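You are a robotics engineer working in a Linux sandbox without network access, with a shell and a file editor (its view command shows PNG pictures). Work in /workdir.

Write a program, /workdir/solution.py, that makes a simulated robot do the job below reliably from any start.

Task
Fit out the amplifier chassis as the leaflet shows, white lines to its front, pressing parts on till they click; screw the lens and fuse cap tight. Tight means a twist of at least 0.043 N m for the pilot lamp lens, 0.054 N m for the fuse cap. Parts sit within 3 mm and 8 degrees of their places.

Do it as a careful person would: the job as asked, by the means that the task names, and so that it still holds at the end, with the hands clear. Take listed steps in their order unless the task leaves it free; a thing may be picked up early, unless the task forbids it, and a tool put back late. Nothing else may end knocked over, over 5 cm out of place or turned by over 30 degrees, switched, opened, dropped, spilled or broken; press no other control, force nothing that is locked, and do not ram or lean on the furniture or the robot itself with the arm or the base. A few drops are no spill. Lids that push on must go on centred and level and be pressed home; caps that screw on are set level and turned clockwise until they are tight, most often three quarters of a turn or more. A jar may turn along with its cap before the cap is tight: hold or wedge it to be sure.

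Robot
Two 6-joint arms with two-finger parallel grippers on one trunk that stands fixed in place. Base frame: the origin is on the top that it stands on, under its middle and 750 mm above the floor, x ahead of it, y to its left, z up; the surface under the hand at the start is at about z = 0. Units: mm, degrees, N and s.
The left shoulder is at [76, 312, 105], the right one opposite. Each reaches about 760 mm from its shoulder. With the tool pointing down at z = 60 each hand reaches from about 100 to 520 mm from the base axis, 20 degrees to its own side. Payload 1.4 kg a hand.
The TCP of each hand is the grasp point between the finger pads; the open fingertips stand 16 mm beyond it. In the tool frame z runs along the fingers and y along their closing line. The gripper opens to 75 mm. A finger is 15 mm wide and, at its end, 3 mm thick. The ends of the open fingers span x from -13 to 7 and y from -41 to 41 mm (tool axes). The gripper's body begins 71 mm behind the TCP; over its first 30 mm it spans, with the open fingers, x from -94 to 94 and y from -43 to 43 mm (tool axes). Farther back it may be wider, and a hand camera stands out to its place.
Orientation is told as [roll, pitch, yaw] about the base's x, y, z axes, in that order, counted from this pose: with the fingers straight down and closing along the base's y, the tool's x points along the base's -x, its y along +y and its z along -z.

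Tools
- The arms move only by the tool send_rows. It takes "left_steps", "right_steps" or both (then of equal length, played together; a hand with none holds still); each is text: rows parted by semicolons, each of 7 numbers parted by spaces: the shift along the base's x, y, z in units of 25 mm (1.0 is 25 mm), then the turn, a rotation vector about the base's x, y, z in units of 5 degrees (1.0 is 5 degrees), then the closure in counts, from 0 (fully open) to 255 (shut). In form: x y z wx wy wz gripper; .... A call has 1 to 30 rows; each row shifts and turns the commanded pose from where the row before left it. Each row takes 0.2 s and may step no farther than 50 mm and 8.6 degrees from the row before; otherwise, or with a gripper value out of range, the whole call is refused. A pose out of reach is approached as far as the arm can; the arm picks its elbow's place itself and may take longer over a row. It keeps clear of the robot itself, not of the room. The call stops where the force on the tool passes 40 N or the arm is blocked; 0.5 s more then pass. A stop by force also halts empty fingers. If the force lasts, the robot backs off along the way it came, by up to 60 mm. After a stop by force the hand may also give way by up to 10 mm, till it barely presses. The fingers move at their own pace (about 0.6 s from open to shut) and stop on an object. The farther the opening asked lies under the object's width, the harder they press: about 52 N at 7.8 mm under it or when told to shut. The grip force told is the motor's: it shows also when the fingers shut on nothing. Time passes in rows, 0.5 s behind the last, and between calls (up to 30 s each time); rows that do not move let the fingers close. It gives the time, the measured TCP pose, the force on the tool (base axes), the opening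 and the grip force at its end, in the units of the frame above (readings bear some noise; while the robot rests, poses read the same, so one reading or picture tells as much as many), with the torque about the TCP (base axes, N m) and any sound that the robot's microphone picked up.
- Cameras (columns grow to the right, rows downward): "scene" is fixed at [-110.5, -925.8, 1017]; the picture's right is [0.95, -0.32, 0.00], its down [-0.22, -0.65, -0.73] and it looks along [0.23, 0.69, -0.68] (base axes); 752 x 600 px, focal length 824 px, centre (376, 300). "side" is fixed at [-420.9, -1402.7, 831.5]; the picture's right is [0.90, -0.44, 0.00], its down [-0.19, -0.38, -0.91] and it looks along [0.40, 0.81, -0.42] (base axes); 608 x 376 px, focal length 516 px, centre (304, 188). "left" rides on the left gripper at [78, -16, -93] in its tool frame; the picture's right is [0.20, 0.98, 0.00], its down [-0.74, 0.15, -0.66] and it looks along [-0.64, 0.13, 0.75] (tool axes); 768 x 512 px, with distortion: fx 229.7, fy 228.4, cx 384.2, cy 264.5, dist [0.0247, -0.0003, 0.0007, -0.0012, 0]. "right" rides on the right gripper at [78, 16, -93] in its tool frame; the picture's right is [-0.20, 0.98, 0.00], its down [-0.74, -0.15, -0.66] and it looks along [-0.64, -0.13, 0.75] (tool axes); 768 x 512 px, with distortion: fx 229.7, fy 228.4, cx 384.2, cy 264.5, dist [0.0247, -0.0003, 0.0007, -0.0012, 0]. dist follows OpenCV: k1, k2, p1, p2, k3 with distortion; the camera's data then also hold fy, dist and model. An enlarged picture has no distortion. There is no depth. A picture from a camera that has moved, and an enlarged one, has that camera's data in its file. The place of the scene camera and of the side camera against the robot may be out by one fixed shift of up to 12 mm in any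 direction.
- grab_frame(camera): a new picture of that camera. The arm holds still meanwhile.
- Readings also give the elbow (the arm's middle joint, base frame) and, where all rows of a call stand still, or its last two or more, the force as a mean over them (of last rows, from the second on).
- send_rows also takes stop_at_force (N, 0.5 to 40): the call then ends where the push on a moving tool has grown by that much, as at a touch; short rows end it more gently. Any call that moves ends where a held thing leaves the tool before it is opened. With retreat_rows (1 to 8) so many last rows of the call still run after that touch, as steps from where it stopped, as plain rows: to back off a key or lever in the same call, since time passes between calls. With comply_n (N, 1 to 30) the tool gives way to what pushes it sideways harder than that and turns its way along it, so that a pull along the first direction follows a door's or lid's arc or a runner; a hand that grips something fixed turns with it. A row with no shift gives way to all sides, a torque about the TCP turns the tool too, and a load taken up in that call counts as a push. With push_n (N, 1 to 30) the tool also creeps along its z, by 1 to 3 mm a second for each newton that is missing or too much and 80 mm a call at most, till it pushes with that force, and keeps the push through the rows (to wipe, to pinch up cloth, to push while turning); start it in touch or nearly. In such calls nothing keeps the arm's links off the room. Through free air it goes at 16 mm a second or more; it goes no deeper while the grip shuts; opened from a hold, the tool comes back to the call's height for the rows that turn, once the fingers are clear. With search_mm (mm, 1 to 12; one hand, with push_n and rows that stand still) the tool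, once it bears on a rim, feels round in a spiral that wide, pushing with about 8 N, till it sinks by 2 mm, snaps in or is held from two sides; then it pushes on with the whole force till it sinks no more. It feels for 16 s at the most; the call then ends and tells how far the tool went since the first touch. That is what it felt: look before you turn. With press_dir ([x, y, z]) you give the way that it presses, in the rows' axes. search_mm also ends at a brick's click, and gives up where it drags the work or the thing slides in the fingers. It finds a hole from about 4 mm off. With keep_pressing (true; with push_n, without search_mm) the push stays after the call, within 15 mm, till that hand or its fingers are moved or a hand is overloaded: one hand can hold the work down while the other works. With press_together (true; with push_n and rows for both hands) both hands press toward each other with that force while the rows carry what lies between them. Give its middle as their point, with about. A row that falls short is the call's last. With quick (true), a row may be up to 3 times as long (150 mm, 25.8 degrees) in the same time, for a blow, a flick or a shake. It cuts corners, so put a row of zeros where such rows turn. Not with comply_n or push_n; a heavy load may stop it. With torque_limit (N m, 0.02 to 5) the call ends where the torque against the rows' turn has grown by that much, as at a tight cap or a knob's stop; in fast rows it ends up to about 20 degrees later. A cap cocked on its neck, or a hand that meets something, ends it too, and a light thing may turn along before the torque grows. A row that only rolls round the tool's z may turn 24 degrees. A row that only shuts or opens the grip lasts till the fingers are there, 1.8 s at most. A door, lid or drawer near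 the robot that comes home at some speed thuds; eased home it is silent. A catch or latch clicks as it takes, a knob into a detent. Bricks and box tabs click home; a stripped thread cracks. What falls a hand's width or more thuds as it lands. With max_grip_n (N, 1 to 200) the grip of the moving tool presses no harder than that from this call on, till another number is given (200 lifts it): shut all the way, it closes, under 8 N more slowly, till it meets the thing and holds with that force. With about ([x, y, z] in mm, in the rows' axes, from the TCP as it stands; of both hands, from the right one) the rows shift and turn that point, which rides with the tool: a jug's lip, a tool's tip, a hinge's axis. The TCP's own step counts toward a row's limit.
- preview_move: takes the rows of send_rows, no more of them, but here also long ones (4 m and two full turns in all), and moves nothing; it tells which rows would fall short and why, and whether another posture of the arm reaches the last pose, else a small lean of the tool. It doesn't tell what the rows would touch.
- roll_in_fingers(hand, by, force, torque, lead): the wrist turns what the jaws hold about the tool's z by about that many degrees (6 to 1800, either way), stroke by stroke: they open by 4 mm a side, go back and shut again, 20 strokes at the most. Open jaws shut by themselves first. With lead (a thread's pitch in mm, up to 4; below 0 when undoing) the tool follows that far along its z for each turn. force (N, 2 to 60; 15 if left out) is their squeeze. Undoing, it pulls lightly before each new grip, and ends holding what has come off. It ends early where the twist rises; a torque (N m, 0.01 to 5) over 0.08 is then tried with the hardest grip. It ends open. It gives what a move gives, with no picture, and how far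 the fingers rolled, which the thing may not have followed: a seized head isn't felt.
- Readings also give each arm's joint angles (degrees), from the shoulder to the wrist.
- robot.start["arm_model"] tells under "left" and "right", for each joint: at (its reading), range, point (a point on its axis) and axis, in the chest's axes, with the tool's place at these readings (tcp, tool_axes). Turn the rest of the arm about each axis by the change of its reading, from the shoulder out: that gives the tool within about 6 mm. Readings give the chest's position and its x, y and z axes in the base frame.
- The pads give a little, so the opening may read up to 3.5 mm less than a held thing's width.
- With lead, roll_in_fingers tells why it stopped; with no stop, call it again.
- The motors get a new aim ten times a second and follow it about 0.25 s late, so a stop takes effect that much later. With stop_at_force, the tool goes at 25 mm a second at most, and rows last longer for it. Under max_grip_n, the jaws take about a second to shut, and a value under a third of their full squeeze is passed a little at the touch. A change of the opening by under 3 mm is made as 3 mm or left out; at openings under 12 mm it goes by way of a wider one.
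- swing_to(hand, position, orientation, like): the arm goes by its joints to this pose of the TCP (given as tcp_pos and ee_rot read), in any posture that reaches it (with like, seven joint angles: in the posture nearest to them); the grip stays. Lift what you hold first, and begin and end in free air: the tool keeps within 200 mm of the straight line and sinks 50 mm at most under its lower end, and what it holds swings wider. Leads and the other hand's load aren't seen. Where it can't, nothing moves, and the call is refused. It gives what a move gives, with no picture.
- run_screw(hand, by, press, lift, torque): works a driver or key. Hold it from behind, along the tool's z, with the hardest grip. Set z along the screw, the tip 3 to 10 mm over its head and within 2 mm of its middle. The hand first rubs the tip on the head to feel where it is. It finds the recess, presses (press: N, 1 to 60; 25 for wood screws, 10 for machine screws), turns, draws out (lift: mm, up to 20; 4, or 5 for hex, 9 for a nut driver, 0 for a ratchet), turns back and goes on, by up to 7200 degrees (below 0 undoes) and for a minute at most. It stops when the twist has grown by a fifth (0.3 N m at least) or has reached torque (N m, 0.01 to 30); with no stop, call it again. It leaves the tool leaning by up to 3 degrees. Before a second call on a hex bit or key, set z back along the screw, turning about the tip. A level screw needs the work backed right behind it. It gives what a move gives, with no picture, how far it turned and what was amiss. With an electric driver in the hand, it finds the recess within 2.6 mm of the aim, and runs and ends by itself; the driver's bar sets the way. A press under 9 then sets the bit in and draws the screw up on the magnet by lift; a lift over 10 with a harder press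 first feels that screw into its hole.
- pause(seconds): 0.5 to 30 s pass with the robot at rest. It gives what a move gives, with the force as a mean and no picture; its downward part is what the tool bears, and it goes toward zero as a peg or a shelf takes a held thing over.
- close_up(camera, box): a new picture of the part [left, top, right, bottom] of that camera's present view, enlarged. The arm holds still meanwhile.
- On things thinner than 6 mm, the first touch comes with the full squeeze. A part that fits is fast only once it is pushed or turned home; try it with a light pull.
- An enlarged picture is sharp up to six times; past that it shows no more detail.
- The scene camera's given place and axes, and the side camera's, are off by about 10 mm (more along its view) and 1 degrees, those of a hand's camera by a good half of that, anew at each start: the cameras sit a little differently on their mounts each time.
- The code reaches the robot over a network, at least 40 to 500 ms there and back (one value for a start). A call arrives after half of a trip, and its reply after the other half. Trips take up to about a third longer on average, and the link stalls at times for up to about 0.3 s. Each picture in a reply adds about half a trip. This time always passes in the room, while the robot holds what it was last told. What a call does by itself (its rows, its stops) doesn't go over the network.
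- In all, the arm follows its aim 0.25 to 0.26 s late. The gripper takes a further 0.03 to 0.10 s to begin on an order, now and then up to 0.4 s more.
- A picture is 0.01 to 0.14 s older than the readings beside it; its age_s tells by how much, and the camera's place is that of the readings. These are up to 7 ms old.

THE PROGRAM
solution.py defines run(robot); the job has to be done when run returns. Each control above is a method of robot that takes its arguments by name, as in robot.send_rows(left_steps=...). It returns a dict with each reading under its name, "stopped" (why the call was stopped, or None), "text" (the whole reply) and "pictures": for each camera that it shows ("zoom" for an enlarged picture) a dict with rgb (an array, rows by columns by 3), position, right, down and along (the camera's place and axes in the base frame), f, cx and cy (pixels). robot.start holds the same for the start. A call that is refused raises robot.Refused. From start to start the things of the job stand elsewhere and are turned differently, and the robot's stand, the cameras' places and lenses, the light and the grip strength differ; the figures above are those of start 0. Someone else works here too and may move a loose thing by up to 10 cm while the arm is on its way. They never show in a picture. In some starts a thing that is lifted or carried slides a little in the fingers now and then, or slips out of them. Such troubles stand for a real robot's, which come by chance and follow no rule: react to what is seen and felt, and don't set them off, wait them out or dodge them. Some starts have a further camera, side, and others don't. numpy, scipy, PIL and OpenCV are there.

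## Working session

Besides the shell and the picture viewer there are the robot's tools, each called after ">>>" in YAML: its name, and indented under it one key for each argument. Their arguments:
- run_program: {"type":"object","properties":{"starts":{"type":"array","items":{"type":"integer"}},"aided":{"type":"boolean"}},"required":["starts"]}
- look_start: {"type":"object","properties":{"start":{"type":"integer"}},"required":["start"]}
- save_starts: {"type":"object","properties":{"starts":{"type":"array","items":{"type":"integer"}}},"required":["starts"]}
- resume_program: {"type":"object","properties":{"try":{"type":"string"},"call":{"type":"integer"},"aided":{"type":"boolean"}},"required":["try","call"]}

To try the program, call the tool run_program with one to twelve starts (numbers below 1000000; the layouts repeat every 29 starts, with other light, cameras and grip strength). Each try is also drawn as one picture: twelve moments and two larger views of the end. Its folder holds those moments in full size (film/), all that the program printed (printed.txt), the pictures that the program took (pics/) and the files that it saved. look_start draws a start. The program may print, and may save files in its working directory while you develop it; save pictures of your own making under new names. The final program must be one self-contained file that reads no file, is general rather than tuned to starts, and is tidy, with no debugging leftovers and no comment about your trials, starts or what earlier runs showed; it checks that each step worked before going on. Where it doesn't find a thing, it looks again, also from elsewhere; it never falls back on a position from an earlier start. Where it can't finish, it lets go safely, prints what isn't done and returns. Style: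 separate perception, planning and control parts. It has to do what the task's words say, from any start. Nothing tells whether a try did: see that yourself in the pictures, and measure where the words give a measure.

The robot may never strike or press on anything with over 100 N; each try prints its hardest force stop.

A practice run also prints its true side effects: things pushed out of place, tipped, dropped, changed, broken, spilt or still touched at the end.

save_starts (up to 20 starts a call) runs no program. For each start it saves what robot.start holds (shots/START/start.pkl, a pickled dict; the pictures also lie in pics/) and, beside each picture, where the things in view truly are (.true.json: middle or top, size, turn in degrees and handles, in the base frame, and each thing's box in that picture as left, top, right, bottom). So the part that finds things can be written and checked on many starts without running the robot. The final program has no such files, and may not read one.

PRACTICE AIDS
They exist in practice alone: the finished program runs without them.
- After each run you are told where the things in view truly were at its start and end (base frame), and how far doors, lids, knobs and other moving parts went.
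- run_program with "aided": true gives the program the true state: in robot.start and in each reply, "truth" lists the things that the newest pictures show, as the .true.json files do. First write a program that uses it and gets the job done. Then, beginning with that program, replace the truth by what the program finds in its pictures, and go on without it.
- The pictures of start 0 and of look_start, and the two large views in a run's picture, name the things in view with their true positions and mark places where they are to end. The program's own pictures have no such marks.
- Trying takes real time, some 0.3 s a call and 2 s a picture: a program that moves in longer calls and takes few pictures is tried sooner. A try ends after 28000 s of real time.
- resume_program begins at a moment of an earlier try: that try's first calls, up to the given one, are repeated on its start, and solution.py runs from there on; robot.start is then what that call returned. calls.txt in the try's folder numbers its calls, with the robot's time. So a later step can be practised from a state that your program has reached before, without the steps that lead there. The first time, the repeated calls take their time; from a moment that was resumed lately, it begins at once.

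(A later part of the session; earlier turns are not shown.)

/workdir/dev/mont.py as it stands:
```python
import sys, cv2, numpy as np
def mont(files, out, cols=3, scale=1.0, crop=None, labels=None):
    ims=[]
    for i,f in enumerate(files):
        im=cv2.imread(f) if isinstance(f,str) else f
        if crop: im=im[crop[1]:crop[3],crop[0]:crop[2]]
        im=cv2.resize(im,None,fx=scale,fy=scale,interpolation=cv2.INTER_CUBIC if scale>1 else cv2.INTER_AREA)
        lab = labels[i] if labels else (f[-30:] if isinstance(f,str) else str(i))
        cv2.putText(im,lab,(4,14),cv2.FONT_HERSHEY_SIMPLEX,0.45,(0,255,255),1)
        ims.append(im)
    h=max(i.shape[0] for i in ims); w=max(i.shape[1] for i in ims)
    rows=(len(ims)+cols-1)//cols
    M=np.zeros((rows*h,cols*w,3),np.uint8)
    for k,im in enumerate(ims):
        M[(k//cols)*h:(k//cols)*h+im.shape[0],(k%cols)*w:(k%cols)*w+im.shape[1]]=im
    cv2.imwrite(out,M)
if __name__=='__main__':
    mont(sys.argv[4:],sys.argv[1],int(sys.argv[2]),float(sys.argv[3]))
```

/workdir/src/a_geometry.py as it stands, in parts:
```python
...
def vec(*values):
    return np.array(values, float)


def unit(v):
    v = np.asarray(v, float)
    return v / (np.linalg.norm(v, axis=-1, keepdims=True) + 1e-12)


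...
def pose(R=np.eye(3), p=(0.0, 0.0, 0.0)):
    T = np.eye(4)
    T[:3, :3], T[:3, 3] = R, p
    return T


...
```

>>> run_program:
  starts: [0,6,7,18]
  aided: true

```text
start 0: the program ran to its end; ended at 81 s after 94 calls; force stops 0; side effects: none; picture: runs/006_start0/film.png
truly, at the start (base frame, mm): mains fuse middle [217.0, 347.0, 25.0], turned -90.0 degrees; power tube middle [416.0, 348.0, 16.0], turned -5.0 degrees; power tube middle [417.0, 586.0, 16.0], turned -165.0 degrees; rectifier tube middle [275.0, 530.0, 25.0], turned 125.0 degrees; filter capacitor middle [216.0, 414.0, 25.0], turned 41.0 degrees; preamp tube middle [270.0, 452.0, 42.0], turned -90.0 degrees; preamp tube middle [206.0, 528.0, 19.0], turned -173.0 degrees; preamp tube middle [216.0, 473.0, 19.0], turned -31.0 degrees; tube shield middle [227.0, -267.0, 21.0], turned -52.0 degrees; tube shield middle [339.0, -287.0, 41.0], turned -90.0 degrees; tube shield middle [339.0, -339.0, 41.0], turned -90.0 degrees; fuse cap middle [166.0, -270.0, 22.0], turned 172.0 degrees; pilot lamp lens middle [232.0, -184.0, 17.0], turned 0.0 degrees; amplifier knob middle [327.0, -145.0, 18.0], turned -45.0 degrees; amplifier knob middle [329.0, -224.0, 18.0], turned -97.0 degrees; amplifier knob middle [276.0, -243.0, 18.0], turned -80.0 degrees
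truly, at the end (base frame, mm): mains fuse middle [217.0, 347.0, 25.0], turned -90.0 degrees; power tube middle [416.0, 348.0, 16.0], turned -5.0 degrees; power tube middle [417.0, 586.0, 16.0], turned -165.0 degrees; rectifier tube middle [275.0, 530.0, 25.0], turned 125.0 degrees; filter capacitor middle [216.0, 414.0, 25.0], turned 41.0 degrees; preamp tube middle [270.0, 452.0, 42.0], turned -90.0 degrees; preamp tube middle [206.0, 528.0, 19.0], turned -173.0 degrees; preamp tube middle [216.0, 473.0, 19.0], turned -31.0 degrees; tube shield middle [227.0, -267.0, 21.0], turned -52.0 degrees; tube shield middle [339.0, -287.0, 41.0], turned -90.0 degrees; tube shield middle [339.0, -339.0, 41.0], turned -90.0 degrees; fuse cap middle [166.0, -270.0, 22.0], turned 172.0 degrees; pilot lamp lens middle [232.0, -184.0, 17.0], turned 0.0 degrees; amplifier knob middle [327.0, -145.0, 18.0], turned -45.0 degrees; amplifier knob middle [329.0, -224.0, 18.0], turned -97.0 degrees; amplifier knob middle [276.0, -243.0, 18.0], turned -80.0 degrees
L(240, 600, 190)-90 t=3.6 [241.7 599.6 190.7] [11.9, 0.1, -31.1] F [-0.1 -0.3 -0.3] [ 3. -3.  3.] gap 75.1 0.1  
L(300, 500, 200)-90 t=5.2 [299.9 500.4 199.3] [12.2, -0.2, -50.0] F [ 0.1 -0.7  0.5] [ 4.  0. -2.] gap 75.1 0.1  
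L(240, 560, 190)90 t=12.2 [239.7 560.8 190.9] [-12.0, 0.0, 144.9] F [-0.8 -0.8 -1.1] [ 2. -1. -3.] gap 75.1 0.0  
L(260, 420, 190)90 t=14.0 [263.1 421.1 190.9] [-12.2, -0.1, 121.3] F [1.1 1.5 0.1] [ 5. -3. -2.] gap 75.1 0.1  
L(250, 380, 190)0 t=17.4 [246.3 379.7 188.6] [0.0, -11.7, 23.1] F [0.5 0.2 0.6] [ 0. -1.  3.] gap 75.1 0.0  
L(260, 300, 190)0 t=19.1 [260.  299.9 189.6] [-0.1, -11.8, 0.0] F [-0.3  0.3 -0.4] [ 1. -5.  3.] gap 75.1 0.0  
L(270, 200, 200)0 t=20.9 [270.8 200.1 200.6] [0.2, -14.2, -25.5] F [-0.3  0.6 -2.3] [-2. -1. -1.] gap 75.1 0.0  
L(280, 200, 190)-90 t=24.3 [279.5 198.4 190.7] [12.0, -0.3, -114.5] F [ 0.5  0.  -0.6] [-5.  0. -1.] gap 75.1 0.1  
L(280, 100, 190)-90 t=25.9 [280.  100.  188.6] [12.0, 0.3, -132.5] F [ 0.9 -0.4 -0.6] [-2.  4. -4.] gap 75.1 0.1  
L(280, 170, 190)90 t=33.0 [279.4 169.6 190.5] [-12.1, -0.3, 59.1] F [1.  0.  1.3] [-2. -1. -7.] gap 75.1 0.2  
L(260, 300, 180)0 t=35.6 [260.6 300.3 180.5] [-0.2, -11.9, 0.6] F [ 0.5 -0.4 -0.1] [ 3. -1.  1.] gap 75.1 0.0  
half t=39.0 [260.4 301.1 180.5] [-0.1, -11.9, 0.3] F [ 0.3 -0.3 -1.1] [ 2. -2. -3.] gap 37.1 0.0  
R(260, -330, 180)-90 t=43.9 [ 259.7 -330.   182.4] [11.8, -0.3, -98.1] F [1.3 0.4 0.6] [4. 1. 0.] gap 75.1 0.0  
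R(260, -250, 180)90 t=50.9 [ 258.7 -249.8  180.1] [-11.9, -0.1, 103.4] F [-0.3  0.5  0.1] [-2. -3.  1.] gap 75.1 0.0  
R(250, -240, 180)0 t=54.3 [ 249.7 -240.1  179.7] [-0.4, -11.4, 18.3] F [-1.2  0.9 -1.2] [-1. -2. -2.] gap 75.1 0.1  
R(250, -130, 190)0 t=55.9 [ 252.5 -130.   189. ] [0.4, -12.4, 41.4] F [-1.2 -1.9 -1.7] [ 3. -2. -3.] gap 75.1 0.0  
R(270, -130, 190)90 t=59.4 [ 268.4 -128.9  191.9] [-12.1, -0.1, 128.6] F [ 2.1 -0.2  0.9] [ 0. -3.  0.] gap 75.1 0.0  
R(270, -130, 190)-90 t=66.4 [ 269.9 -129.8  188.9] [12.1, -0.2, -50.5] F [ 0.4 -0.7 -0.1] [-1. -2.  4.] gap 75.1 0.1  
R(270, -20, 190)90 t=73.4 [270.1 -21.9 189.9] [-13.8, 0.0, 142.4] F [-0.5 -1.2 -1.2] [0. 1. 5.] gap 75.1 0.0  
R(250, 0, 190)0 t=76.8 [249.    1.4 191.1] [-0.3, -14.2, 58.5] F [-0.1 -0.6 -0.1] [ 2. -2.  2.] gap 75.1 0.0  
wall 113.61996698379517

start 6: the program ran to its end; ended at 95 s after 94 calls; force stops 0; side effects: none; picture: runs/006_start6/film.png
truly, at the start (base frame, mm): mains fuse middle [217.0, 447.0, 25.0], turned -90.0 degrees; power tube middle [413.0, 653.0, 15.0], turned 18.0 degrees; power tube middle [331.0, 451.0, 51.0], turned -120.0 degrees; rectifier tube middle [252.0, 623.0, 25.0], turned -41.0 degrees; filter capacitor middle [225.0, 537.0, 25.0], turned -17.0 degrees; preamp tube middle [270.0, 552.0, 42.0], turned -90.0 degrees; preamp tube middle [270.0, 502.0, 42.0], turned -90.0 degrees; preamp tube middle [270.0, 452.0, 42.0], turned -90.0 degrees; tube shield middle [290.0, -192.0, 21.0], turned 89.0 degrees; tube shield middle [339.0, -187.0, 41.0], turned -90.0 degrees; tube shield middle [284.0, -241.0, 21.0], turned -12.0 degrees; fuse cap middle [136.0, 14.0, 22.0], turned -135.0 degrees; pilot lamp lens middle [312.0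, -25.0, 17.0], turned -46.0 degrees; amplifier knob middle [256.0, -29.0, 18.0], turned 167.0 degrees; amplifier knob middle [279.0, -75.0, 18.0], turned -71.0 degrees; amplifier knob middle [286.0, -144.0, 18.0], turned -42.0 degrees
truly, at the end (base frame, mm): mains fuse middle [217.0, 447.0, 25.0], turned -90.0 degrees; power tube middle [413.0, 653.0, 15.0], turned 18.0 degrees; power tube middle [331.0, 451.0, 51.0], turned -120.0 degrees; rectifier tube middle [252.0, 623.0, 25.0], turned -41.0 degrees; filter capacitor middle [225.0, 537.0, 25.0], turned -17.0 degrees; preamp tube middle [270.0, 552.0, 42.0], turned -90.0 degrees; preamp tube middle [270.0, 502.0, 42.0], turned -90.0 degrees; preamp tube middle [270.0, 452.0, 42.0], turned -90.0 degrees; tube shield middle [290.0, -192.0, 21.0], turned 89.0 degrees; tube shield middle [339.0, -187.0, 41.0], turned -90.0 degrees; tube shield middle [284.0, -241.0, 21.0], turned -12.0 degrees; fuse cap middle [136.0, 14.0, 22.0], turned -135.0 degrees; pilot lamp lens middle [312.0, -25.0, 17.0], turned -46.0 degrees; amplifier knob middle [256.0, -29.0, 18.0], turned 167.0 degrees; amplifier knob middle [279.0, -75.0, 18.0], turned -71.0 degrees; amplifier knob middle [286.0, -144.0, 18.0], turned -42.0 degrees
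L(240, 600, 190)-90 t=3.7 [238.9 601.2 191.7] [11.8, -0.3, -30.7] F [-1.1 -1.6 -1.7] [ 2. -2. -2.] gap 75.0 0.0  
L(300, 500, 200)-90 t=5.9 [303.4 500.9 200. ] [12.3, 0.0, -50.5] F [ 1.1 -0.1  1.1] [-1. -1. -4.] gap 75.0 0.1  
L(240, 560, 190)90 t=13.5 [238.4 559.8 189.1] [-12.2, 0.2, 144.9] F [-0.9 -1.3 -0.7] [-1. -1. -3.] gap 75.0 0.0  
L(260, 420, 190)90 t=15.9 [260.  419.9 190.6] [-11.9, 0.1, 121.4] F [1.  1.2 0.9] [1. 0. 1.] gap 75.0 0.1  
L(250, 380, 190)0 t=20.5 [249.5 379.8 189.5] [-0.4, -12.1, 23.2] F [ 0.1  0.5 -0.2] [-2.  0. -2.] gap 75.0 0.0  
L(260, 300, 190)0 t=22.6 [259.4 298.1 190. ] [0.2, -11.9, -0.2] F [1.5 0.  1.1] [-1. -1.  2.] gap 75.0 0.1  
L(270, 200, 200)0 t=25.0 [268.6 201.3 199. ] [-0.1, -14.0, -25.4] F [ 0.   1.3 -0.4] [-3. -2.  0.] gap 75.0 0.1  
L(280, 200, 190)-90 t=29.1 [282.3 200.9 191.1] [12.3, -0.2, -114.5] F [ 0.1 -0.3  1.1] [-5.  1.  2.] gap 75.0 0.2  
L(280, 100, 190)-90 t=31.3 [278.8 102.8 187.5] [11.9, 0.1, -132.1] F [-0.1  0.5  0.3] [-3. -1. -2.] gap 75.0 0.0  
L(280, 170, 190)90 t=39.0 [280.6 167.2 192.4] [-11.9, 0.0, 58.9] F [-1.3  0.1 -1.5] [ 2. -1.  2.] gap 75.0 0.0  
L(260, 300, 180)0 t=42.2 [260.7 299.6 179.8] [-0.1, -11.9, 0.2] F [-0.6 -0.6 -1. ] [1. 4. 4.] gap 75.0 0.0  
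half t=46.3 [260.8 299.8 179.9] [-0.1, -11.9, 0.3] F [-0.1  0.3  0.9] [-3.  0. -2.] gap 37.0 0.0  
R(260, -330, 180)-90 t=51.7 [ 259.3 -329.8  181. ] [11.9, 0.0, -98.5] F [0.7 0.4 0.3] [-2.  2.  0.] gap 75.0 0.0  
R(260, -250, 180)90 t=59.3 [ 258.9 -251.2  178.5] [-11.7, -0.1, 103.8] F [ 0.1  0.1 -1.3] [ 0.  2. -3.] gap 75.0 0.0  
R(250, -240, 180)0 t=63.3 [ 251.  -240.3  179.3] [-0.3, -11.8, 17.8] F [-1.  -0.5 -0.7] [ 1. -2.  3.] gap 75.0 0.1  
R(250, -130, 190)0 t=65.5 [ 249.1 -128.8  189. ] [0.3, -12.4, 41.6] F [-1.1 -1.  -1.3] [0. 3. 0.] gap 75.0 0.1  
R(270, -130, 190)90 t=69.4 [ 270.8 -130.5  191.6] [-12.1, 0.2, 128.9] F [1.6 0.4 1.5] [-1. -2.  4.] gap 75.0 0.0  
R(270, -130, 190)-90 t=77.0 [ 269.3 -130.   189.6] [11.8, -0.1, -50.7] F [-0.3  0.6 -0.2] [-1.  4.  5.] gap 75.0 0.0  
R(270, -20, 190)90 t=84.6 [271.5 -21.3 190.1] [-13.7, -0.1, 142.6] F [ 0.  -1.4 -2.7] [ 6. -2.  1.] gap 75.0 0.0  
R(250, 0, 190)0 t=88.6 [247.6   1.6 191.8] [-0.4, -14.1, 58.3] F [-1.2 -2.4 -1.4] [ 5. -3.  0.] gap 75.0 0.0  
wall 124.99345803260803

start 7: the program ran to its end; ended at 120 s after 94 calls; force stops 0; side effects: none; picture: runs/006_start7/film.png
truly, at the start (base frame, mm): mains fuse middle [217.0, 297.0, 25.0], turned -90.0 degrees; power tube middle [191.0, 394.0, 24.0], turned 96.0 degrees; power tube middle [331.0, 301.0, 51.0], turned -120.0 degrees; rectifier tube middle [331.0, 475.0, 56.0], turned -75.0 degrees; filter capacitor middle [246.0, 488.0, 25.0], turned -36.0 degrees; preamp tube middle [208.0, 423.0, 19.0], turned -90.0 degrees; preamp tube middle [212.0, 334.0, 19.0], turned -145.0 degrees; preamp tube middle [270.0, 302.0, 42.0], turned -90.0 degrees; tube shield middle [339.0, -285.0, 41.0], turned -90.0 degrees; tube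 shield middle [339.0, -337.0, 41.0], turned -90.0 degrees; tube shield middle [207.0, -296.0, 21.0], turned 17.0 degrees; fuse cap middle [169.0, -242.0, 22.0], turned 139.0 degrees; pilot lamp lens middle [339.0, -234.0, 17.0], turned -90.0 degrees; amplifier knob middle [244.0, -197.0, 18.0], turned 147.0 degrees; amplifier knob middle [318.0, -196.0, 18.0], turned 171.0 degrees; amplifier knob middle [276.0, -293.0, 18.0], turned -80.0 degrees
truly, at the end (base frame, mm): mains fuse middle [217.0, 297.0, 25.0], turned -90.0 degrees; power tube middle [191.0, 394.0, 24.0], turned 96.0 degrees; power tube middle [331.0, 301.0, 51.0], turned -120.0 degrees; rectifier tube middle [331.0, 475.0, 56.0], turned -75.0 degrees; filter capacitor middle [246.0, 488.0, 25.0], turned -36.0 degrees; preamp tube middle [208.0, 423.0, 19.0], turned -90.0 degrees; preamp tube middle [212.0, 334.0, 19.0], turned -145.0 degrees; preamp tube middle [270.0, 302.0, 42.0], turned -90.0 degrees; tube shield middle [339.0, -285.0, 41.0], turned -90.0 degrees; tube shield middle [339.0, -337.0, 41.0], turned -90.0 degrees; tube shield middle [207.0, -296.0, 21.0], turned 17.0 degrees; fuse cap middle [169.0, -242.0, 22.0], turned 139.0 degrees; pilot lamp lens middle [339.0, -234.0, 17.0], turned -90.0 degrees; amplifier knob middle [244.0, -197.0, 18.0], turned 147.0 degrees; amplifier knob middle [318.0, -196.0, 18.0], turned 171.0 degrees; amplifier knob middle [276.0, -293.0, 18.0], turned -80.0 degrees
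L(240, 600, 190)-90 t=4.8 [240.1 598.2 190.5] [12.0, 0.1, -31.0] F [-0.5 -0.7 -1. ] [-1. -1.  1.] gap 75.0 0.2  
L(300, 500, 200)-90 t=7.9 [302.  502.2 201.2] [12.1, -0.3, -50.2] F [ 0.3  1.1 -0.5] [-3.  0. -4.] gap 75.0 0.1  
L(240, 560, 190)90 t=16.5 [239.8 558.4 190.1] [-12.0, 0.1, 145.1] F [ 0.3 -0.1 -0.9] [-4. -1. -9.] gap 75.0 0.0  
L(260, 420, 190)90 t=20.0 [259.1 422.8 189.7] [-12.2, 0.1, 121.7] F [0.9 2.1 0.5] [ 0.  1. -4.] gap 75.0 0.0  
L(250, 380, 190)0 t=25.5 [249.4 378.2 188.4] [0.0, -11.8, 22.7] F [-0.6 -0.2  0.5] [ 3. -1.  3.] gap 75.0 0.0  
L(260, 300, 190)0 t=28.8 [261.4 298.1 191.8] [0.0, -12.0, -0.6] F [ 0.2 -0.3  0. ] [ 1. -2.  3.] gap 75.0 0.2  
L(270, 200, 200)0 t=32.1 [268.1 202.6 198. ] [-0.1, -14.0, -25.1] F [-1.3  0.5 -1.4] [ 2. -2. -3.] gap 75.0 0.0  
L(280, 200, 190)-90 t=37.1 [281.2 199.3 191.4] [12.0, -0.3, -114.2] F [ 0.2 -0.5  0.2] [1. 1. 2.] gap 75.0 0.0  
L(280, 100, 190)-90 t=40.2 [279.4 101.5 190.5] [12.1, 0.4, -132.4] F [-0.1  1.5 -1.5] [-5. -1.  2.] gap 75.0 0.0  
L(280, 170, 190)90 t=48.8 [281.6 168.9 189.6] [-11.9, -0.2, 59.1] F [ 1.5 -0.3  0.7] [ 2.  0. -1.] gap 75.0 0.0  
L(260, 300, 180)0 t=53.0 [260.4 299.4 179.5] [0.1, -12.2, 0.3] F [0.8 0.3 0.4] [0. 2. 4.] gap 75.0 0.0  
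half t=60.0 [260.3 299.4 179.4] [0.1, -12.1, 0.3] F [ 0.3 -0.1 -0.5] [-1. -1. -1.] gap 37.0 0.0  
R(260, -330, 180)-90 t=66.5 [ 260.1 -330.5  182.8] [12.0, 0.0, -98.5] F [ 1.4 -0.8  1.4] [0. 0. 0.] gap 75.0 0.1  
R(260, -250, 180)90 t=75.2 [ 258.4 -248.8  180.4] [-12.1, 0.0, 104.0] F [0.6 0.2 1.4] [ 0.  0. -1.] gap 75.0 0.0  
R(250, -240, 180)0 t=80.2 [ 250.9 -241.1  179.6] [-0.1, -11.6, 17.7] F [-1.5  0.  -0.9] [ 3.  0. -1.] gap 75.0 0.0  
R(250, -130, 190)0 t=83.4 [ 250.4 -130.8  189.8] [0.1, -12.1, 41.7] F [-0.1 -1.  -0.9] [1. 1. 3.] gap 75.0 0.1  
R(270, -130, 190)90 t=88.3 [ 269.7 -127.6  190. ] [-11.9, -0.3, 128.7] F [ 0.  -0.5 -1.2] [ 3.  1. -3.] gap 75.0 0.0  
R(270, -130, 190)-90 t=96.8 [ 269.4 -132.   189.6] [11.8, 0.0, -50.3] F [-0.5  0.1 -1.1] [-2. -3.  1.] gap 75.0 0.1  
R(270, -20, 190)90 t=105.5 [269.8 -20.2 189.9] [-13.8, -0.2, 142.6] F [-0.8  0.5  0. ] [ 0.  1. -1.] gap 75.0 0.0  
R(250, 0, 190)0 t=110.7 [250.1   1.4 191.9] [-0.1, -14.1, 58.0] F [0.5 1.8 1.3] [-4.  3.  2.] gap 75.0 0.1  
wall 145.27304196357727

start 18: the program ran to its end; ended at 105 s after 94 calls; force stops 0; side effects: none; picture: runs/006_start18/film.png
truly, at the start (base frame, mm): mains fuse middle [217.0, 397.0, 25.0], turned -90.0 degrees; power tube middle [331.0, 517.0, 51.0], turned -65.0 degrees; power tube middle [254.0, 574.0, 25.0], turned 3.0 degrees; rectifier tube middle [331.0, 575.0, 56.0], turned -75.0 degrees; filter capacitor middle [331.0, 459.0, 46.0], turned -110.0 degrees; preamp tube middle [207.0, 435.0, 19.0], turned -42.0 degrees; preamp tube middle [220.0, 516.0, 19.0], turned 17.0 degrees; preamp tube middle [309.0, 397.0, 37.0], turned 137.0 degrees; tube shield middle [339.0, -185.0, 41.0], turned -90.0 degrees; tube shield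 middle [339.0, -237.0, 41.0], turned -90.0 degrees; tube shield middle [366.0, -307.0, 18.0], turned 111.0 degrees; fuse cap middle [188.0, -131.0, 22.0], turned -105.0 degrees; pilot lamp lens middle [263.0, -88.0, 17.0], turned -40.0 degrees; amplifier knob middle [323.0, -88.0, 18.0], turned -13.0 degrees; amplifier knob middle [228.0, -155.0, 18.0], turned -13.0 degrees; amplifier knob middle [223.0, -229.0, 18.0], turned -94.0 degrees
truly, at the end (base frame, mm): mains fuse middle [217.0, 397.0, 25.0], turned -90.0 degrees; power tube middle [331.0, 517.0, 51.0], turned -65.0 degrees; power tube middle [254.0, 574.0, 25.0], turned 3.0 degrees; rectifier tube middle [331.0, 575.0, 56.0], turned -75.0 degrees; filter capacitor middle [331.0, 459.0, 46.0], turned -110.0 degrees; preamp tube middle [207.0, 435.0, 19.0], turned -42.0 degrees; preamp tube middle [220.0, 516.0, 19.0], turned 17.0 degrees; preamp tube middle [309.0, 397.0, 37.0], turned 137.0 degrees; tube shield middle [339.0, -185.0, 41.0], turned -90.0 degrees; tube shield middle [339.0, -237.0, 41.0], turned -90.0 degrees; tube shield middle [366.0, -307.0, 18.0], turned 111.0 degrees; fuse cap middle [188.0, -131.0, 22.0], turned -105.0 degrees; pilot lamp lens middle [263.0, -88.0, 17.0], turned -40.0 degrees; amplifier knob middle [323.0, -88.0, 18.0], turned -13.0 degrees; amplifier knob middle [228.0, -155.0, 18.0], turned -13.0 degrees; amplifier knob middle [223.0, -229.0, 18.0], turned -94.0 degrees
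L(240, 600, 190)-90 t=3.9 [240.2 597.9 190.5] [11.6, 0.2, -30.8] F [-1.  -1.  -0.8] [1. 0. 2.] gap 75.0 0.1  
L(300, 500, 200)-90 t=6.6 [301.5 502.8 198.8] [12.3, -0.1, -50.5] F [1.1 1.2 1.1] [-3. -1.  1.] gap 75.0 0.1  
L(240, 560, 190)90 t=14.6 [238.2 559.2 191.9] [-12.2, -0.2, 144.9] F [0.1 0.  0.4] [-2.  2. -2.] gap 75.0 0.0  
L(260, 420, 190)90 t=17.5 [260.1 422.1 189.6] [-12.0, 0.4, 121.8] F [-1.3 -0.1 -1.5] [ 2. -4.  3.] gap 75.0 0.1  
L(250, 380, 190)0 t=22.4 [249.3 378.4 189.5] [-0.1, -11.9, 22.8] F [-0.7  1.   0.2] [1. 1. 5.] gap 75.0 0.1  
L(260, 300, 190)0 t=25.0 [261.5 300.4 191.3] [0.1, -12.4, -0.5] F [ 1.5 -1.   1. ] [ 1. -2.  5.] gap 75.0 0.1  
L(270, 200, 200)0 t=27.8 [267.2 199.6 199.3] [-0.1, -13.5, -25.2] F [0.  0.2 0.5] [-1.  2. -1.] gap 75.0 0.1  
L(280, 200, 190)-90 t=32.2 [281.8 199.9 189.9] [12.2, -0.4, -114.3] F [0.3 0.  0.8] [1. 1. 3.] gap 75.0 0.0  
L(280, 100, 190)-90 t=34.7 [279.2 101.9 190.1] [11.9, 0.4, -132.4] F [-0.1 -0.4  0.3] [0. 2. 0.] gap 75.0 0.1  
L(280, 170, 190)90 t=42.7 [281.8 167.1 190. ] [-11.9, -0.5, 59.4] F [-1.2  0.3  0.4] [ 2. -1. -1.] gap 75.0 0.0  
L(260, 300, 180)0 t=46.4 [259.7 299.9 179.6] [-0.1, -11.7, 0.3] F [-0.8 -1.2 -1.4] [ 3. -2.  2.] gap 75.0 0.0  
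half t=51.7 [259.3 300.6 179.5] [-0.1, -11.7, 0.3] F [ 0.2 -0.4  0.8] [2. 1. 0.] gap 37.0 0.0  
R(260, -330, 180)-90 t=57.5 [ 257.9 -330.1  180. ] [11.9, 0.1, -98.3] F [1.3 0.  1. ] [-2. -1.  5.] gap 75.0 0.1  
R(260, -250, 180)90 t=65.5 [ 260.3 -250.2  180.5] [-11.9, -0.3, 103.3] F [-0.5 -0.2  0.2] [ 2. -3.  1.] gap 75.0 0.2  
R(250, -240, 180)0 t=70.0 [ 249.6 -239.   179.3] [-0.4, -11.8, 18.3] F [-0.1 -0.2  0.3] [0. 0. 4.] gap 75.0 0.0  
R(250, -130, 190)0 t=72.5 [ 251.  -129.9  189.9] [0.2, -12.2, 41.3] F [-1.6 -1.  -2.4] [-1. -5.  3.] gap 75.0 0.1  
R(270, -130, 190)90 t=77.1 [ 270.  -130.4  190.2] [-11.8, 0.1, 129.1] F [-0.2 -1.2 -0.9] [4. 1. 1.] gap 75.0 0.0  
R(270, -130, 190)-90 t=85.2 [ 269.2 -130.1  189.6] [11.7, -0.1, -50.9] F [-0.1  0.9  1.3] [-2.  1.  0.] gap 75.0 0.1  
R(270, -20, 190)90 t=93.2 [271.  -20.3 190.4] [-13.7, 0.0, 142.6] F [-1.9 -1.5 -2.1] [ 4. -3. -3.] gap 75.0 0.0  
R(250, 0, 190)0 t=97.9 [249.2   0.8 190.5] [-0.1, -14.1, 58.2] F [1.3 2.6 0.8] [-6.  0.  2.] gap 75.0 0.1  
wall 133.52069640159607
```

```bash
cd /workdir; ls runs; d=$(ls -d runs/* | tail -1); cat $d/printed.txt; ls $d | tail -12; tail -qn1 runs/*/printed.txt | cut -c1-100
```

```text
003_start0
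004_start6
005_start0
006_start0
006_start18
006_start6
006_start7
L(240, 600, 190)-90 t=4.8 [240.1 598.2 190.5] [12.0, 0.1, -31.0] F [-0.5 -0.7 -1. ] [-1. -1.  1.] gap 75.0 0.2  
L(300, 500, 200)-90 t=7.9 [302.  502.2 201.2] [12.1, -0.3, -50.2] F [ 0.3  1.1 -0.5] [-3.  0. -4.] gap 75.0 0.1  
L(240, 560, 190)90 t=16.5 [239.8 558.4 190.1] [-12.0, 0.1, 145.1] F [ 0.3 -0.1 -0.9] [-4. -1. -9.] gap 75.0 0.0  
L(260, 420, 190)90 t=20.0 [259.1 422.8 189.7] [-12.2, 0.1, 121.7] F [0.9 2.1 0.5] [ 0.  1. -4.] gap 75.0 0.0  
L(250, 380, 190)0 t=25.5 [249.4 378.2 188.4] [0.0, -11.8, 22.7] F [-0.6 -0.2  0.5] [ 3. -1.  3.] gap 75.0 0.0  
L(260, 300, 190)0 t=28.8 [261.4 298.1 191.8] [0.0, -12.0, -0.6] F [ 0.2 -0.3  0. ] [ 1. -2.  3.] gap 75.0 0.2  
L(270, 200, 200)0 t=32.1 [268.1 202.6 198. ] [-0.1, -14.0, -25.1] F [-1.3  0.5 -1.4] [ 2. -2. -3.] gap 75.0 0.0  
L(280, 200, 190)-90 t=37.1 [281.2 199.3 191.4] [12.0, -0.3, -114.2] F [ 0.2 -0.5  0.2] [1. 1. 2.] gap 75.0 0.0  
L(280, 100, 190)-90 t=40.2 [279.4 101.5 190.5] [12.1, 0.4, -132.4] F [-0.1  1.5 -1.5] [-5. -1.  2.] gap 75.0 0.0  
L(280, 170, 190)90 t=48.8 [281.6 168.9 189.6] [-11.9, -0.2, 59.1] F [ 1.5 -0.3  0.7] [ 2.  0. -1.] gap 75.0 0.0  
L(260, 300, 180)0 t=53.0 [260.4 299.4 179.5] [0.1, -12.2, 0.3] F [0.8 0.3 0.4] [0. 2. 4.] gap 75.0 0.0  
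half t=60.0 [260.3 299.4 179.4] [0.1, -12.1, 0.3] F [ 0.3 -0.1 -0.5] [-1. -1. -1.] gap 37.0 0.0  
R(260, -330, 180)-90 t=66.5 [ 260.1 -330.5  182.8] [12.0, 0.0, -98.5] F [ 1.4 -0.8  1.4] [0. 0. 0.] gap 75.0 0.1  
R(260, -250, 180)90 t=75.2 [ 258.4 -248.8  180.4] [-12.1, 0.0, 104.0] F [0.6 0.2 1.4] [ 0.  0. -1.] gap 75.0 0.0  
R(250, -240, 180)0 t=80.2 [ 250.9 -241.1  179.6] [-0.1, -11.6, 17.7] F [-1.5  0.  -0.9] [ 3.  0. -1.] gap 75.0 0.0  
R(250, -130, 190)0 t=83.4 [ 250.4 -130.8  189.8] [0.1, -12.1, 41.7] F [-0.1 -1.  -0.9] [1. 1. 3.] gap 75.0 0.1  
R(270, -130, 190)90 t=88.3 [ 269.7 -127.6  190. ] [-11.9, -0.3, 128.7] F [ 0.  -0.5 -1.2] [ 3.  1. -3.] gap 75.0 0.0  
R(270, -130, 190)-90 t=96.8 [ 269.4 -132.   189.6] [11.8, 0.0, -50.3] F [-0.5  0.1 -1.1] [-2. -3.  1.] gap 75.0 0.1  
R(270, -20, 190)90 t=105.5 [269.8 -20.2 189.9] [-13.8, -0.2, 142.6] F [-0.8  0.5  0. ] [ 0.  1. -1.] gap 75.0 0.0  
R(250, 0, 190)0 t=110.7 [250.1   1.4 191.9] [-0.1, -14.1, 58.0] F [0.5 1.8 1.3] [-4.  3.  2.] gap 75.0 0.1  
wall 145.27304196357727
p058.jpg
p059.jpg
p060.jpg
p061.jpg
p062.jpg
p063.jpg
p064.jpg
p065.jpg
p066.jpg
pics
printed.txt
solution.py
['Refused', '__class__', '__delattr__', '__dict__', '__dir__', '__doc__', '__eq__', '__firstlineno__
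{'position': array([-259.4, -414.5,  838.2]), 'right': array([ 0.707 , -0.7072,  0.    ]), 'down': a
Refused: it found no way there; nothing moved
wall 113.61996698379517
wall 133.52069640159607
wall 124.99345803260803
wall 145.27304196357727
```

```bash
cd /workdir; d=runs/006_start0; python3 dev/mont.py v/m1.png 2 1.0 $d/p000.jpg $d/p003.jpg $d/p009.jpg $d/p012.jpg $d/p015.jpg $d/p021.jpg; ls $d/pics | wc -l
```

```text
142
```

View /workdir/v/m1.png

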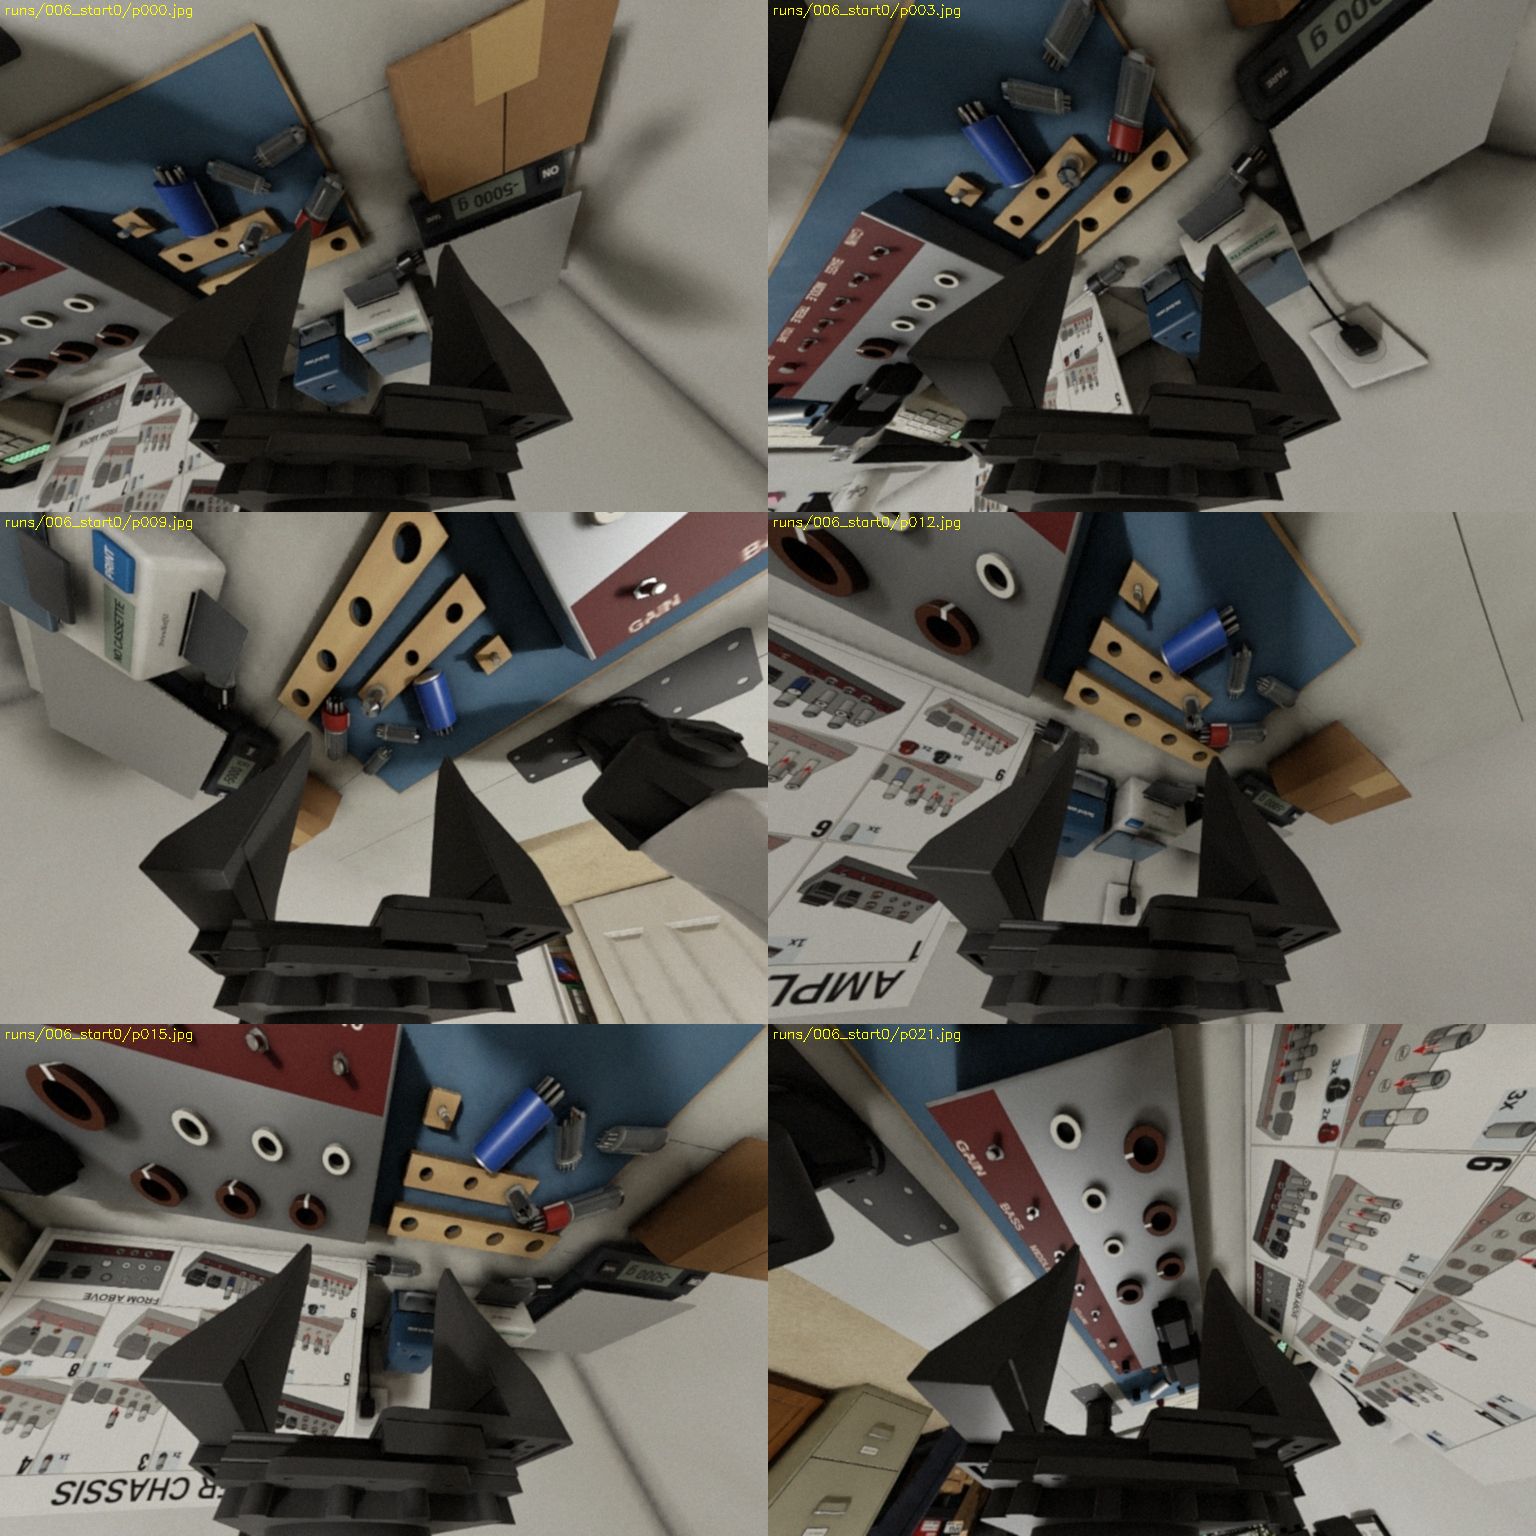

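```bash
cd /workdir; d=runs/006_start0; python3 dev/mont.py v/m1.png 2 1.0 $d/p005.jpg $d/p016.jpg $d/p033.jpg $d/p035.jpg $d/p038.jpg $d/p043.jpg; python3 -c "
import pickle
for i,l in enumerate(pickle.load(open('$d/log.pkl','rb'))): print(i,l['tag'],end=' | ') if l['box'] is None else 0
"
```

```text
0 L(240, 600, 190)-90 | 3 L(300, 500, 200)-90 | 6 L(240, 560, 190)90 | 9 L(260, 420, 190)90 | 12 L(250, 380, 190)0 | 15 L(260, 300, 190)0 | 18 L(270, 200, 200)0 | 21 L(280, 200, 190)-90 | 24 L(280, 100, 190)-90 | 27 L(280, 170, 190)90 | 30 L(260, 300, 180)0 | 34 shut | 36 half | 38 R(260, -330, 180)-90 | 41 R(260, -250, 180)90 | 44 R(250, -240, 180)0 | 47 R(250, -130, 190)0 | 50 R(270, -130, 190)90 | 53 R(270, -130, 190)-90 | 56 R(270, -20, 190)90 | 59 R(250, 0, 190)0 | 63 shut | 65 half | 
```

View /workdir/v/m1.png

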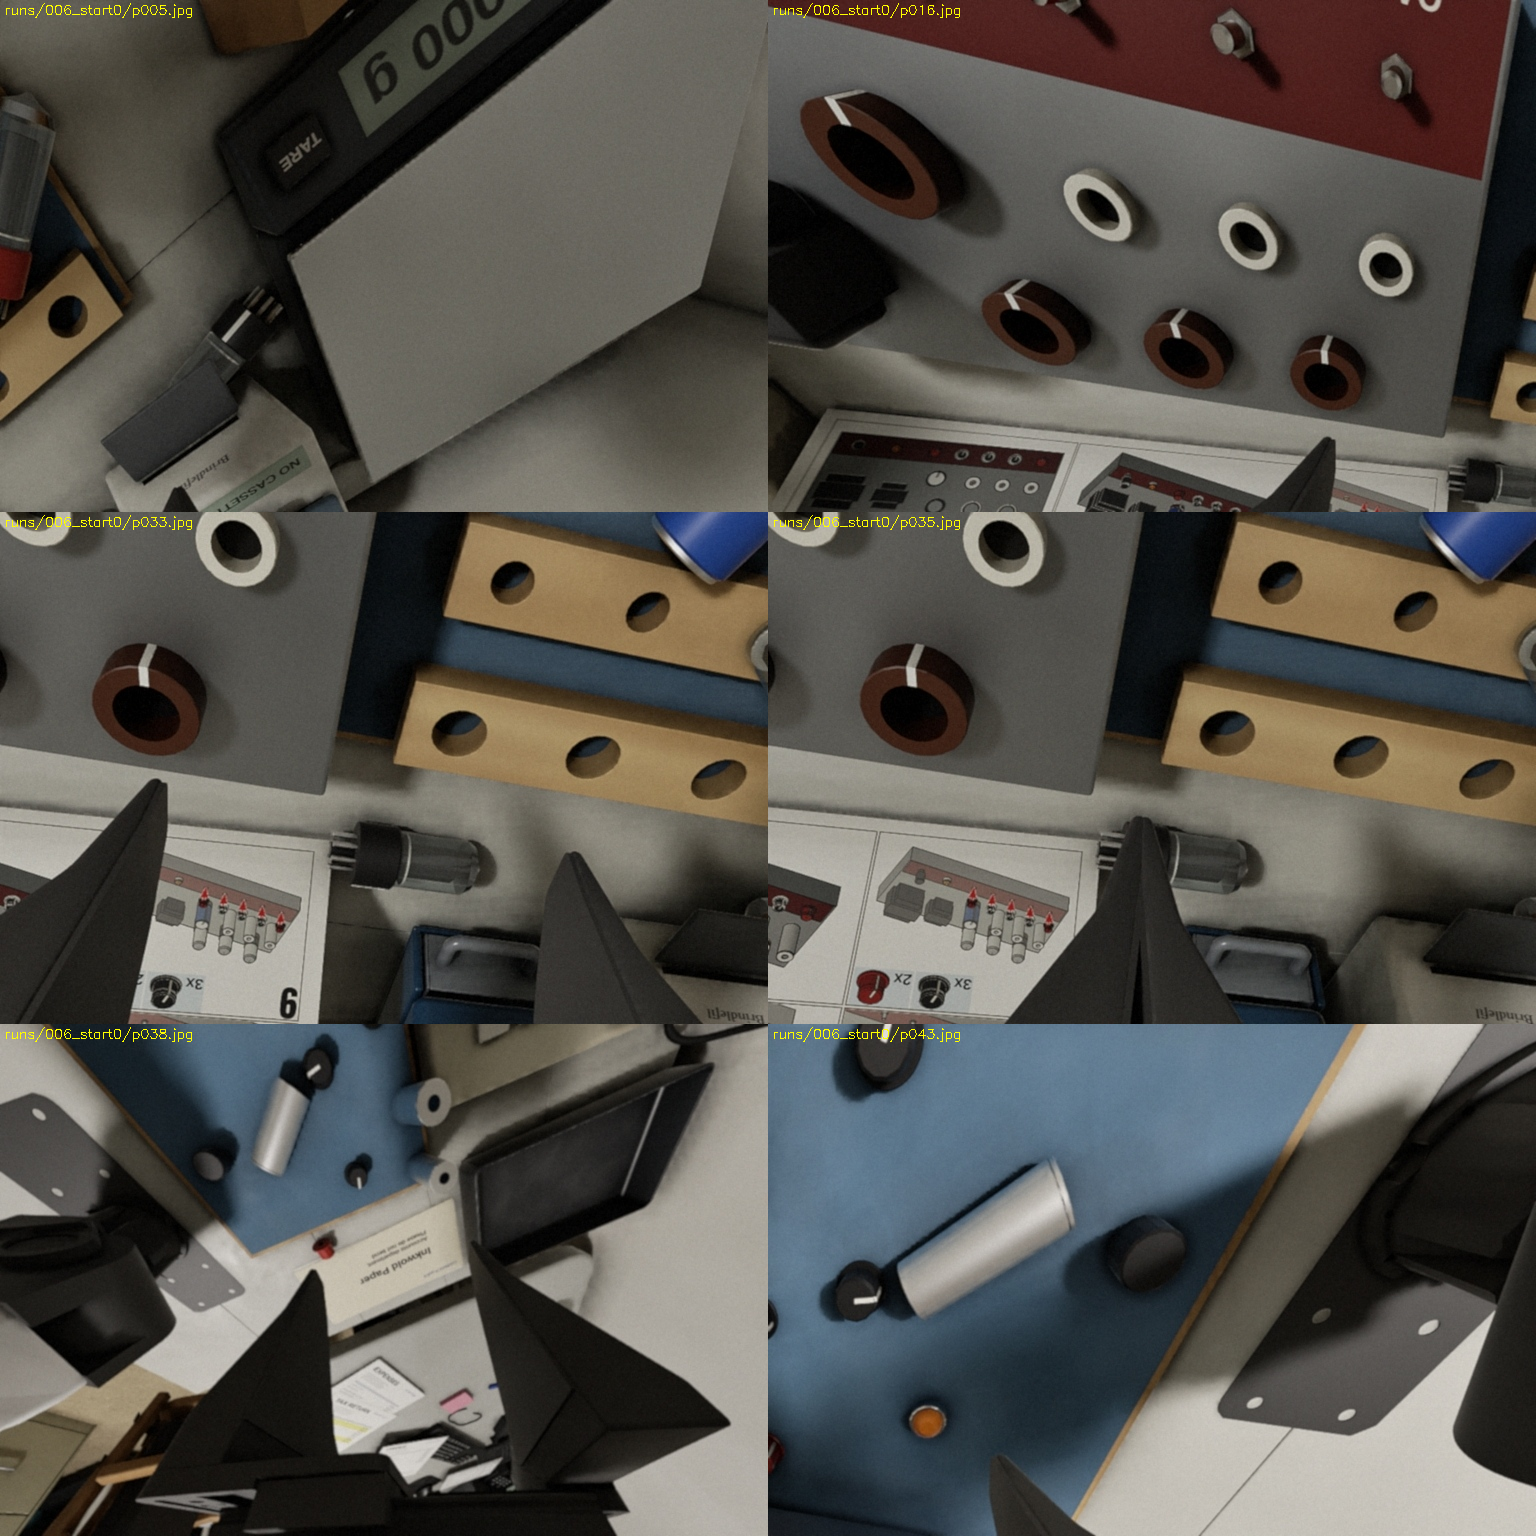

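```bash
cd /workdir; cat > src/b_view.py <<'E'


# ======================================================================================
# Perception: pictures
# ======================================================================================


class View:
    """A picture with its lens and the pose T of its camera."""

    def __init__(self, picture, T=None):
        self.rgb = np.ascontiguousarray(picture["rgb"]).astype(np.float32)
        self.height, self.width = self.rgb.shape[:2]
        self.f = vec(picture["f"], picture.get("fy", picture["f"]))
        self.centre = vec(picture["cx"], picture["cy"])
        self.dist = np.asarray(picture.get("dist", np.zeros(5)), float)
        axes = np.column_stack([picture["right"], picture["down"], picture["along"]])
        self.T = pose(Rotation.from_matrix(axes).as_matrix(), picture["position"]) if T is None else T

    @property
    def eye(self):
        return self.T[:3, 3]

    def _distort(self, n):
        if not self.dist.any():
            return n
        k1, k2, p1, p2 = self.dist[:4]
        x, y = n[..., 0], n[..., 1]
        r2 = np.minimum(x * x + y * y, 9.0)
        radial = 1 + k1 * r2 + k2 * r2 * r2
        return np.stack([x * radial + 2 * p1 * x * y + p2 * (r2 + 2 * x * x),
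                         y * radial + 2 * p2 * x * y + p1 * (r2 + 2 * y * y)], -1)

    def project(self, points, T=None):
        T = self.T if T is None else T
        c = (np.asarray(points, float) - T[:3, 3]) @ T[:3, :3]
        return self._distort(c[..., :2] / np.maximum(c[..., 2:], 1e-3)) * self.f + self.centre

    def rays(self, pixels):
        wanted = (np.asarray(pixels, float) - self.centre) / self.f
        n = wanted.copy()
        for _ in range(6):
            n += wanted - self._distort(n)
        return unit(np.concatenate([n, np.ones_like(n[..., :1])], -1)) @ self.T[:3, :3].T

    def on_plane(self, pixels, z):
        d = self.rays(pixels)
        return self.eye + d * ((z - self.eye[2]) / np.minimum(d[..., 2:], -1e-3))

    def inside(self, pixels, border=2):
        x, y = pixels[..., 0], pixels[..., 1]
        return (x > border) & (y > border) & (x < self.width - 1 - border) & (y < self.height - 1 - border)

    def sample(self, pixels, image=None):
        image = self.rgb if image is None else image
        flat = np.clip(np.asarray(pixels).reshape(-1, 2), -9999, 9999).astype(np.float32) - 0.5
        rows = -(-len(flat) // 4096)
        grid = np.resize(flat, (rows, 4096, 2)) if rows > 1 else flat[None]
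        got = cv2.remap(image, grid, None, cv2.INTER_LINEAR, borderMode=cv2.BORDER_REPLICATE)
        return got.reshape((-1,) + image.shape[2:])[:len(flat)].reshape(pixels.shape[:-1] + image.shape[2:])
E
cat > dev/lib.py <<'E'
import pickle,sys,glob,json,os,time
for _f in sorted(glob.glob('/workdir/src/*.py')): exec(compile(open(_f).read(),_f,'exec'))
sys.path.insert(0,'/workdir/dev')
from mont import mont
np.set_printoptions(precision=2,suppress=True,linewidth=170)
def loadlog(d):
    L=pickle.load(open(d+'/log.pkl','rb'))
    return L
def getview(d,i,L=None):
    L=L or loadlog(d); p=dict(L[i]); p['rgb']=cv2.imread(f'{d}/p{i:03d}.jpg')[...,::-1]; v=View(p); v.meta=L[i]; return v
def picview(d,name):
    p=json.load(open(f'{d}/pics/{name}.json')); p['rgb']=cv2.imread(f'{d}/pics/{name}.png')[...,::-1]; return View(p)
def rectify(v,z,x0,x1,y0,y1,s=2,grid=50):
    X,Y=np.meshgrid(np.arange(x1,x0,-1/s),np.arange(y1,y0,-1/s),indexing='ij')
    px=v.project(np.stack([X,Y,np.full_like(X,z)],-1)); im=v.sample(px); im[~v.inside(px,0)]=0
    im=np.ascontiguousarray(im[...,::-1]).astype(np.uint8)
    if grid:
        for x in range(-1000,1000,grid):
            if x0<x<x1: r=int((x1-x)*s); im[r,::4]=(0,255,255); cv2.putText(im,str(x),(0,r-2),0,0.35,(0,255,255))
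            if y0<x<y1: c=int((y1-x)*s); im[::4,c]=(0,255,255); cv2.putText(im,str(x),(c+1,im.shape[0]-3),0,0.35,(0,255,255))
    return im
def bgr(v): return np.ascontiguousarray(v.rgb[...,::-1]).astype(np.uint8)
def dots(im,px,c=(0,255,0),s=1):
    for p in np.asarray(px).reshape(-1,2):
        if np.all(np.abs(p)<5000): cv2.circle(im,(int((p[0]*s-0.5)*8),int((p[1]*s-0.5)*8)),6,c,-1,cv2.LINE_AA,3)
E
cat > dev/t3.py <<'E'
exec(open('/workdir/dev/lib.py').read())
v=picview('runs/004_start6','000_scene')
a=rectify(v,55,150,400,-50,450,3,20)
v=picview('runs/004_start6','010_zoom')
b=rectify(v,55,150,400,-50,450,3,20)
v=picview('runs/004_start6','011_zoom')
c=rectify(v,55,150,400,-50,450,3,20)
cv2.imwrite('v/m1.png',np.where(b>0,b,np.where(c>0,c,a)))
E
python3 dev/t3.py
```

```text
(no output)
```

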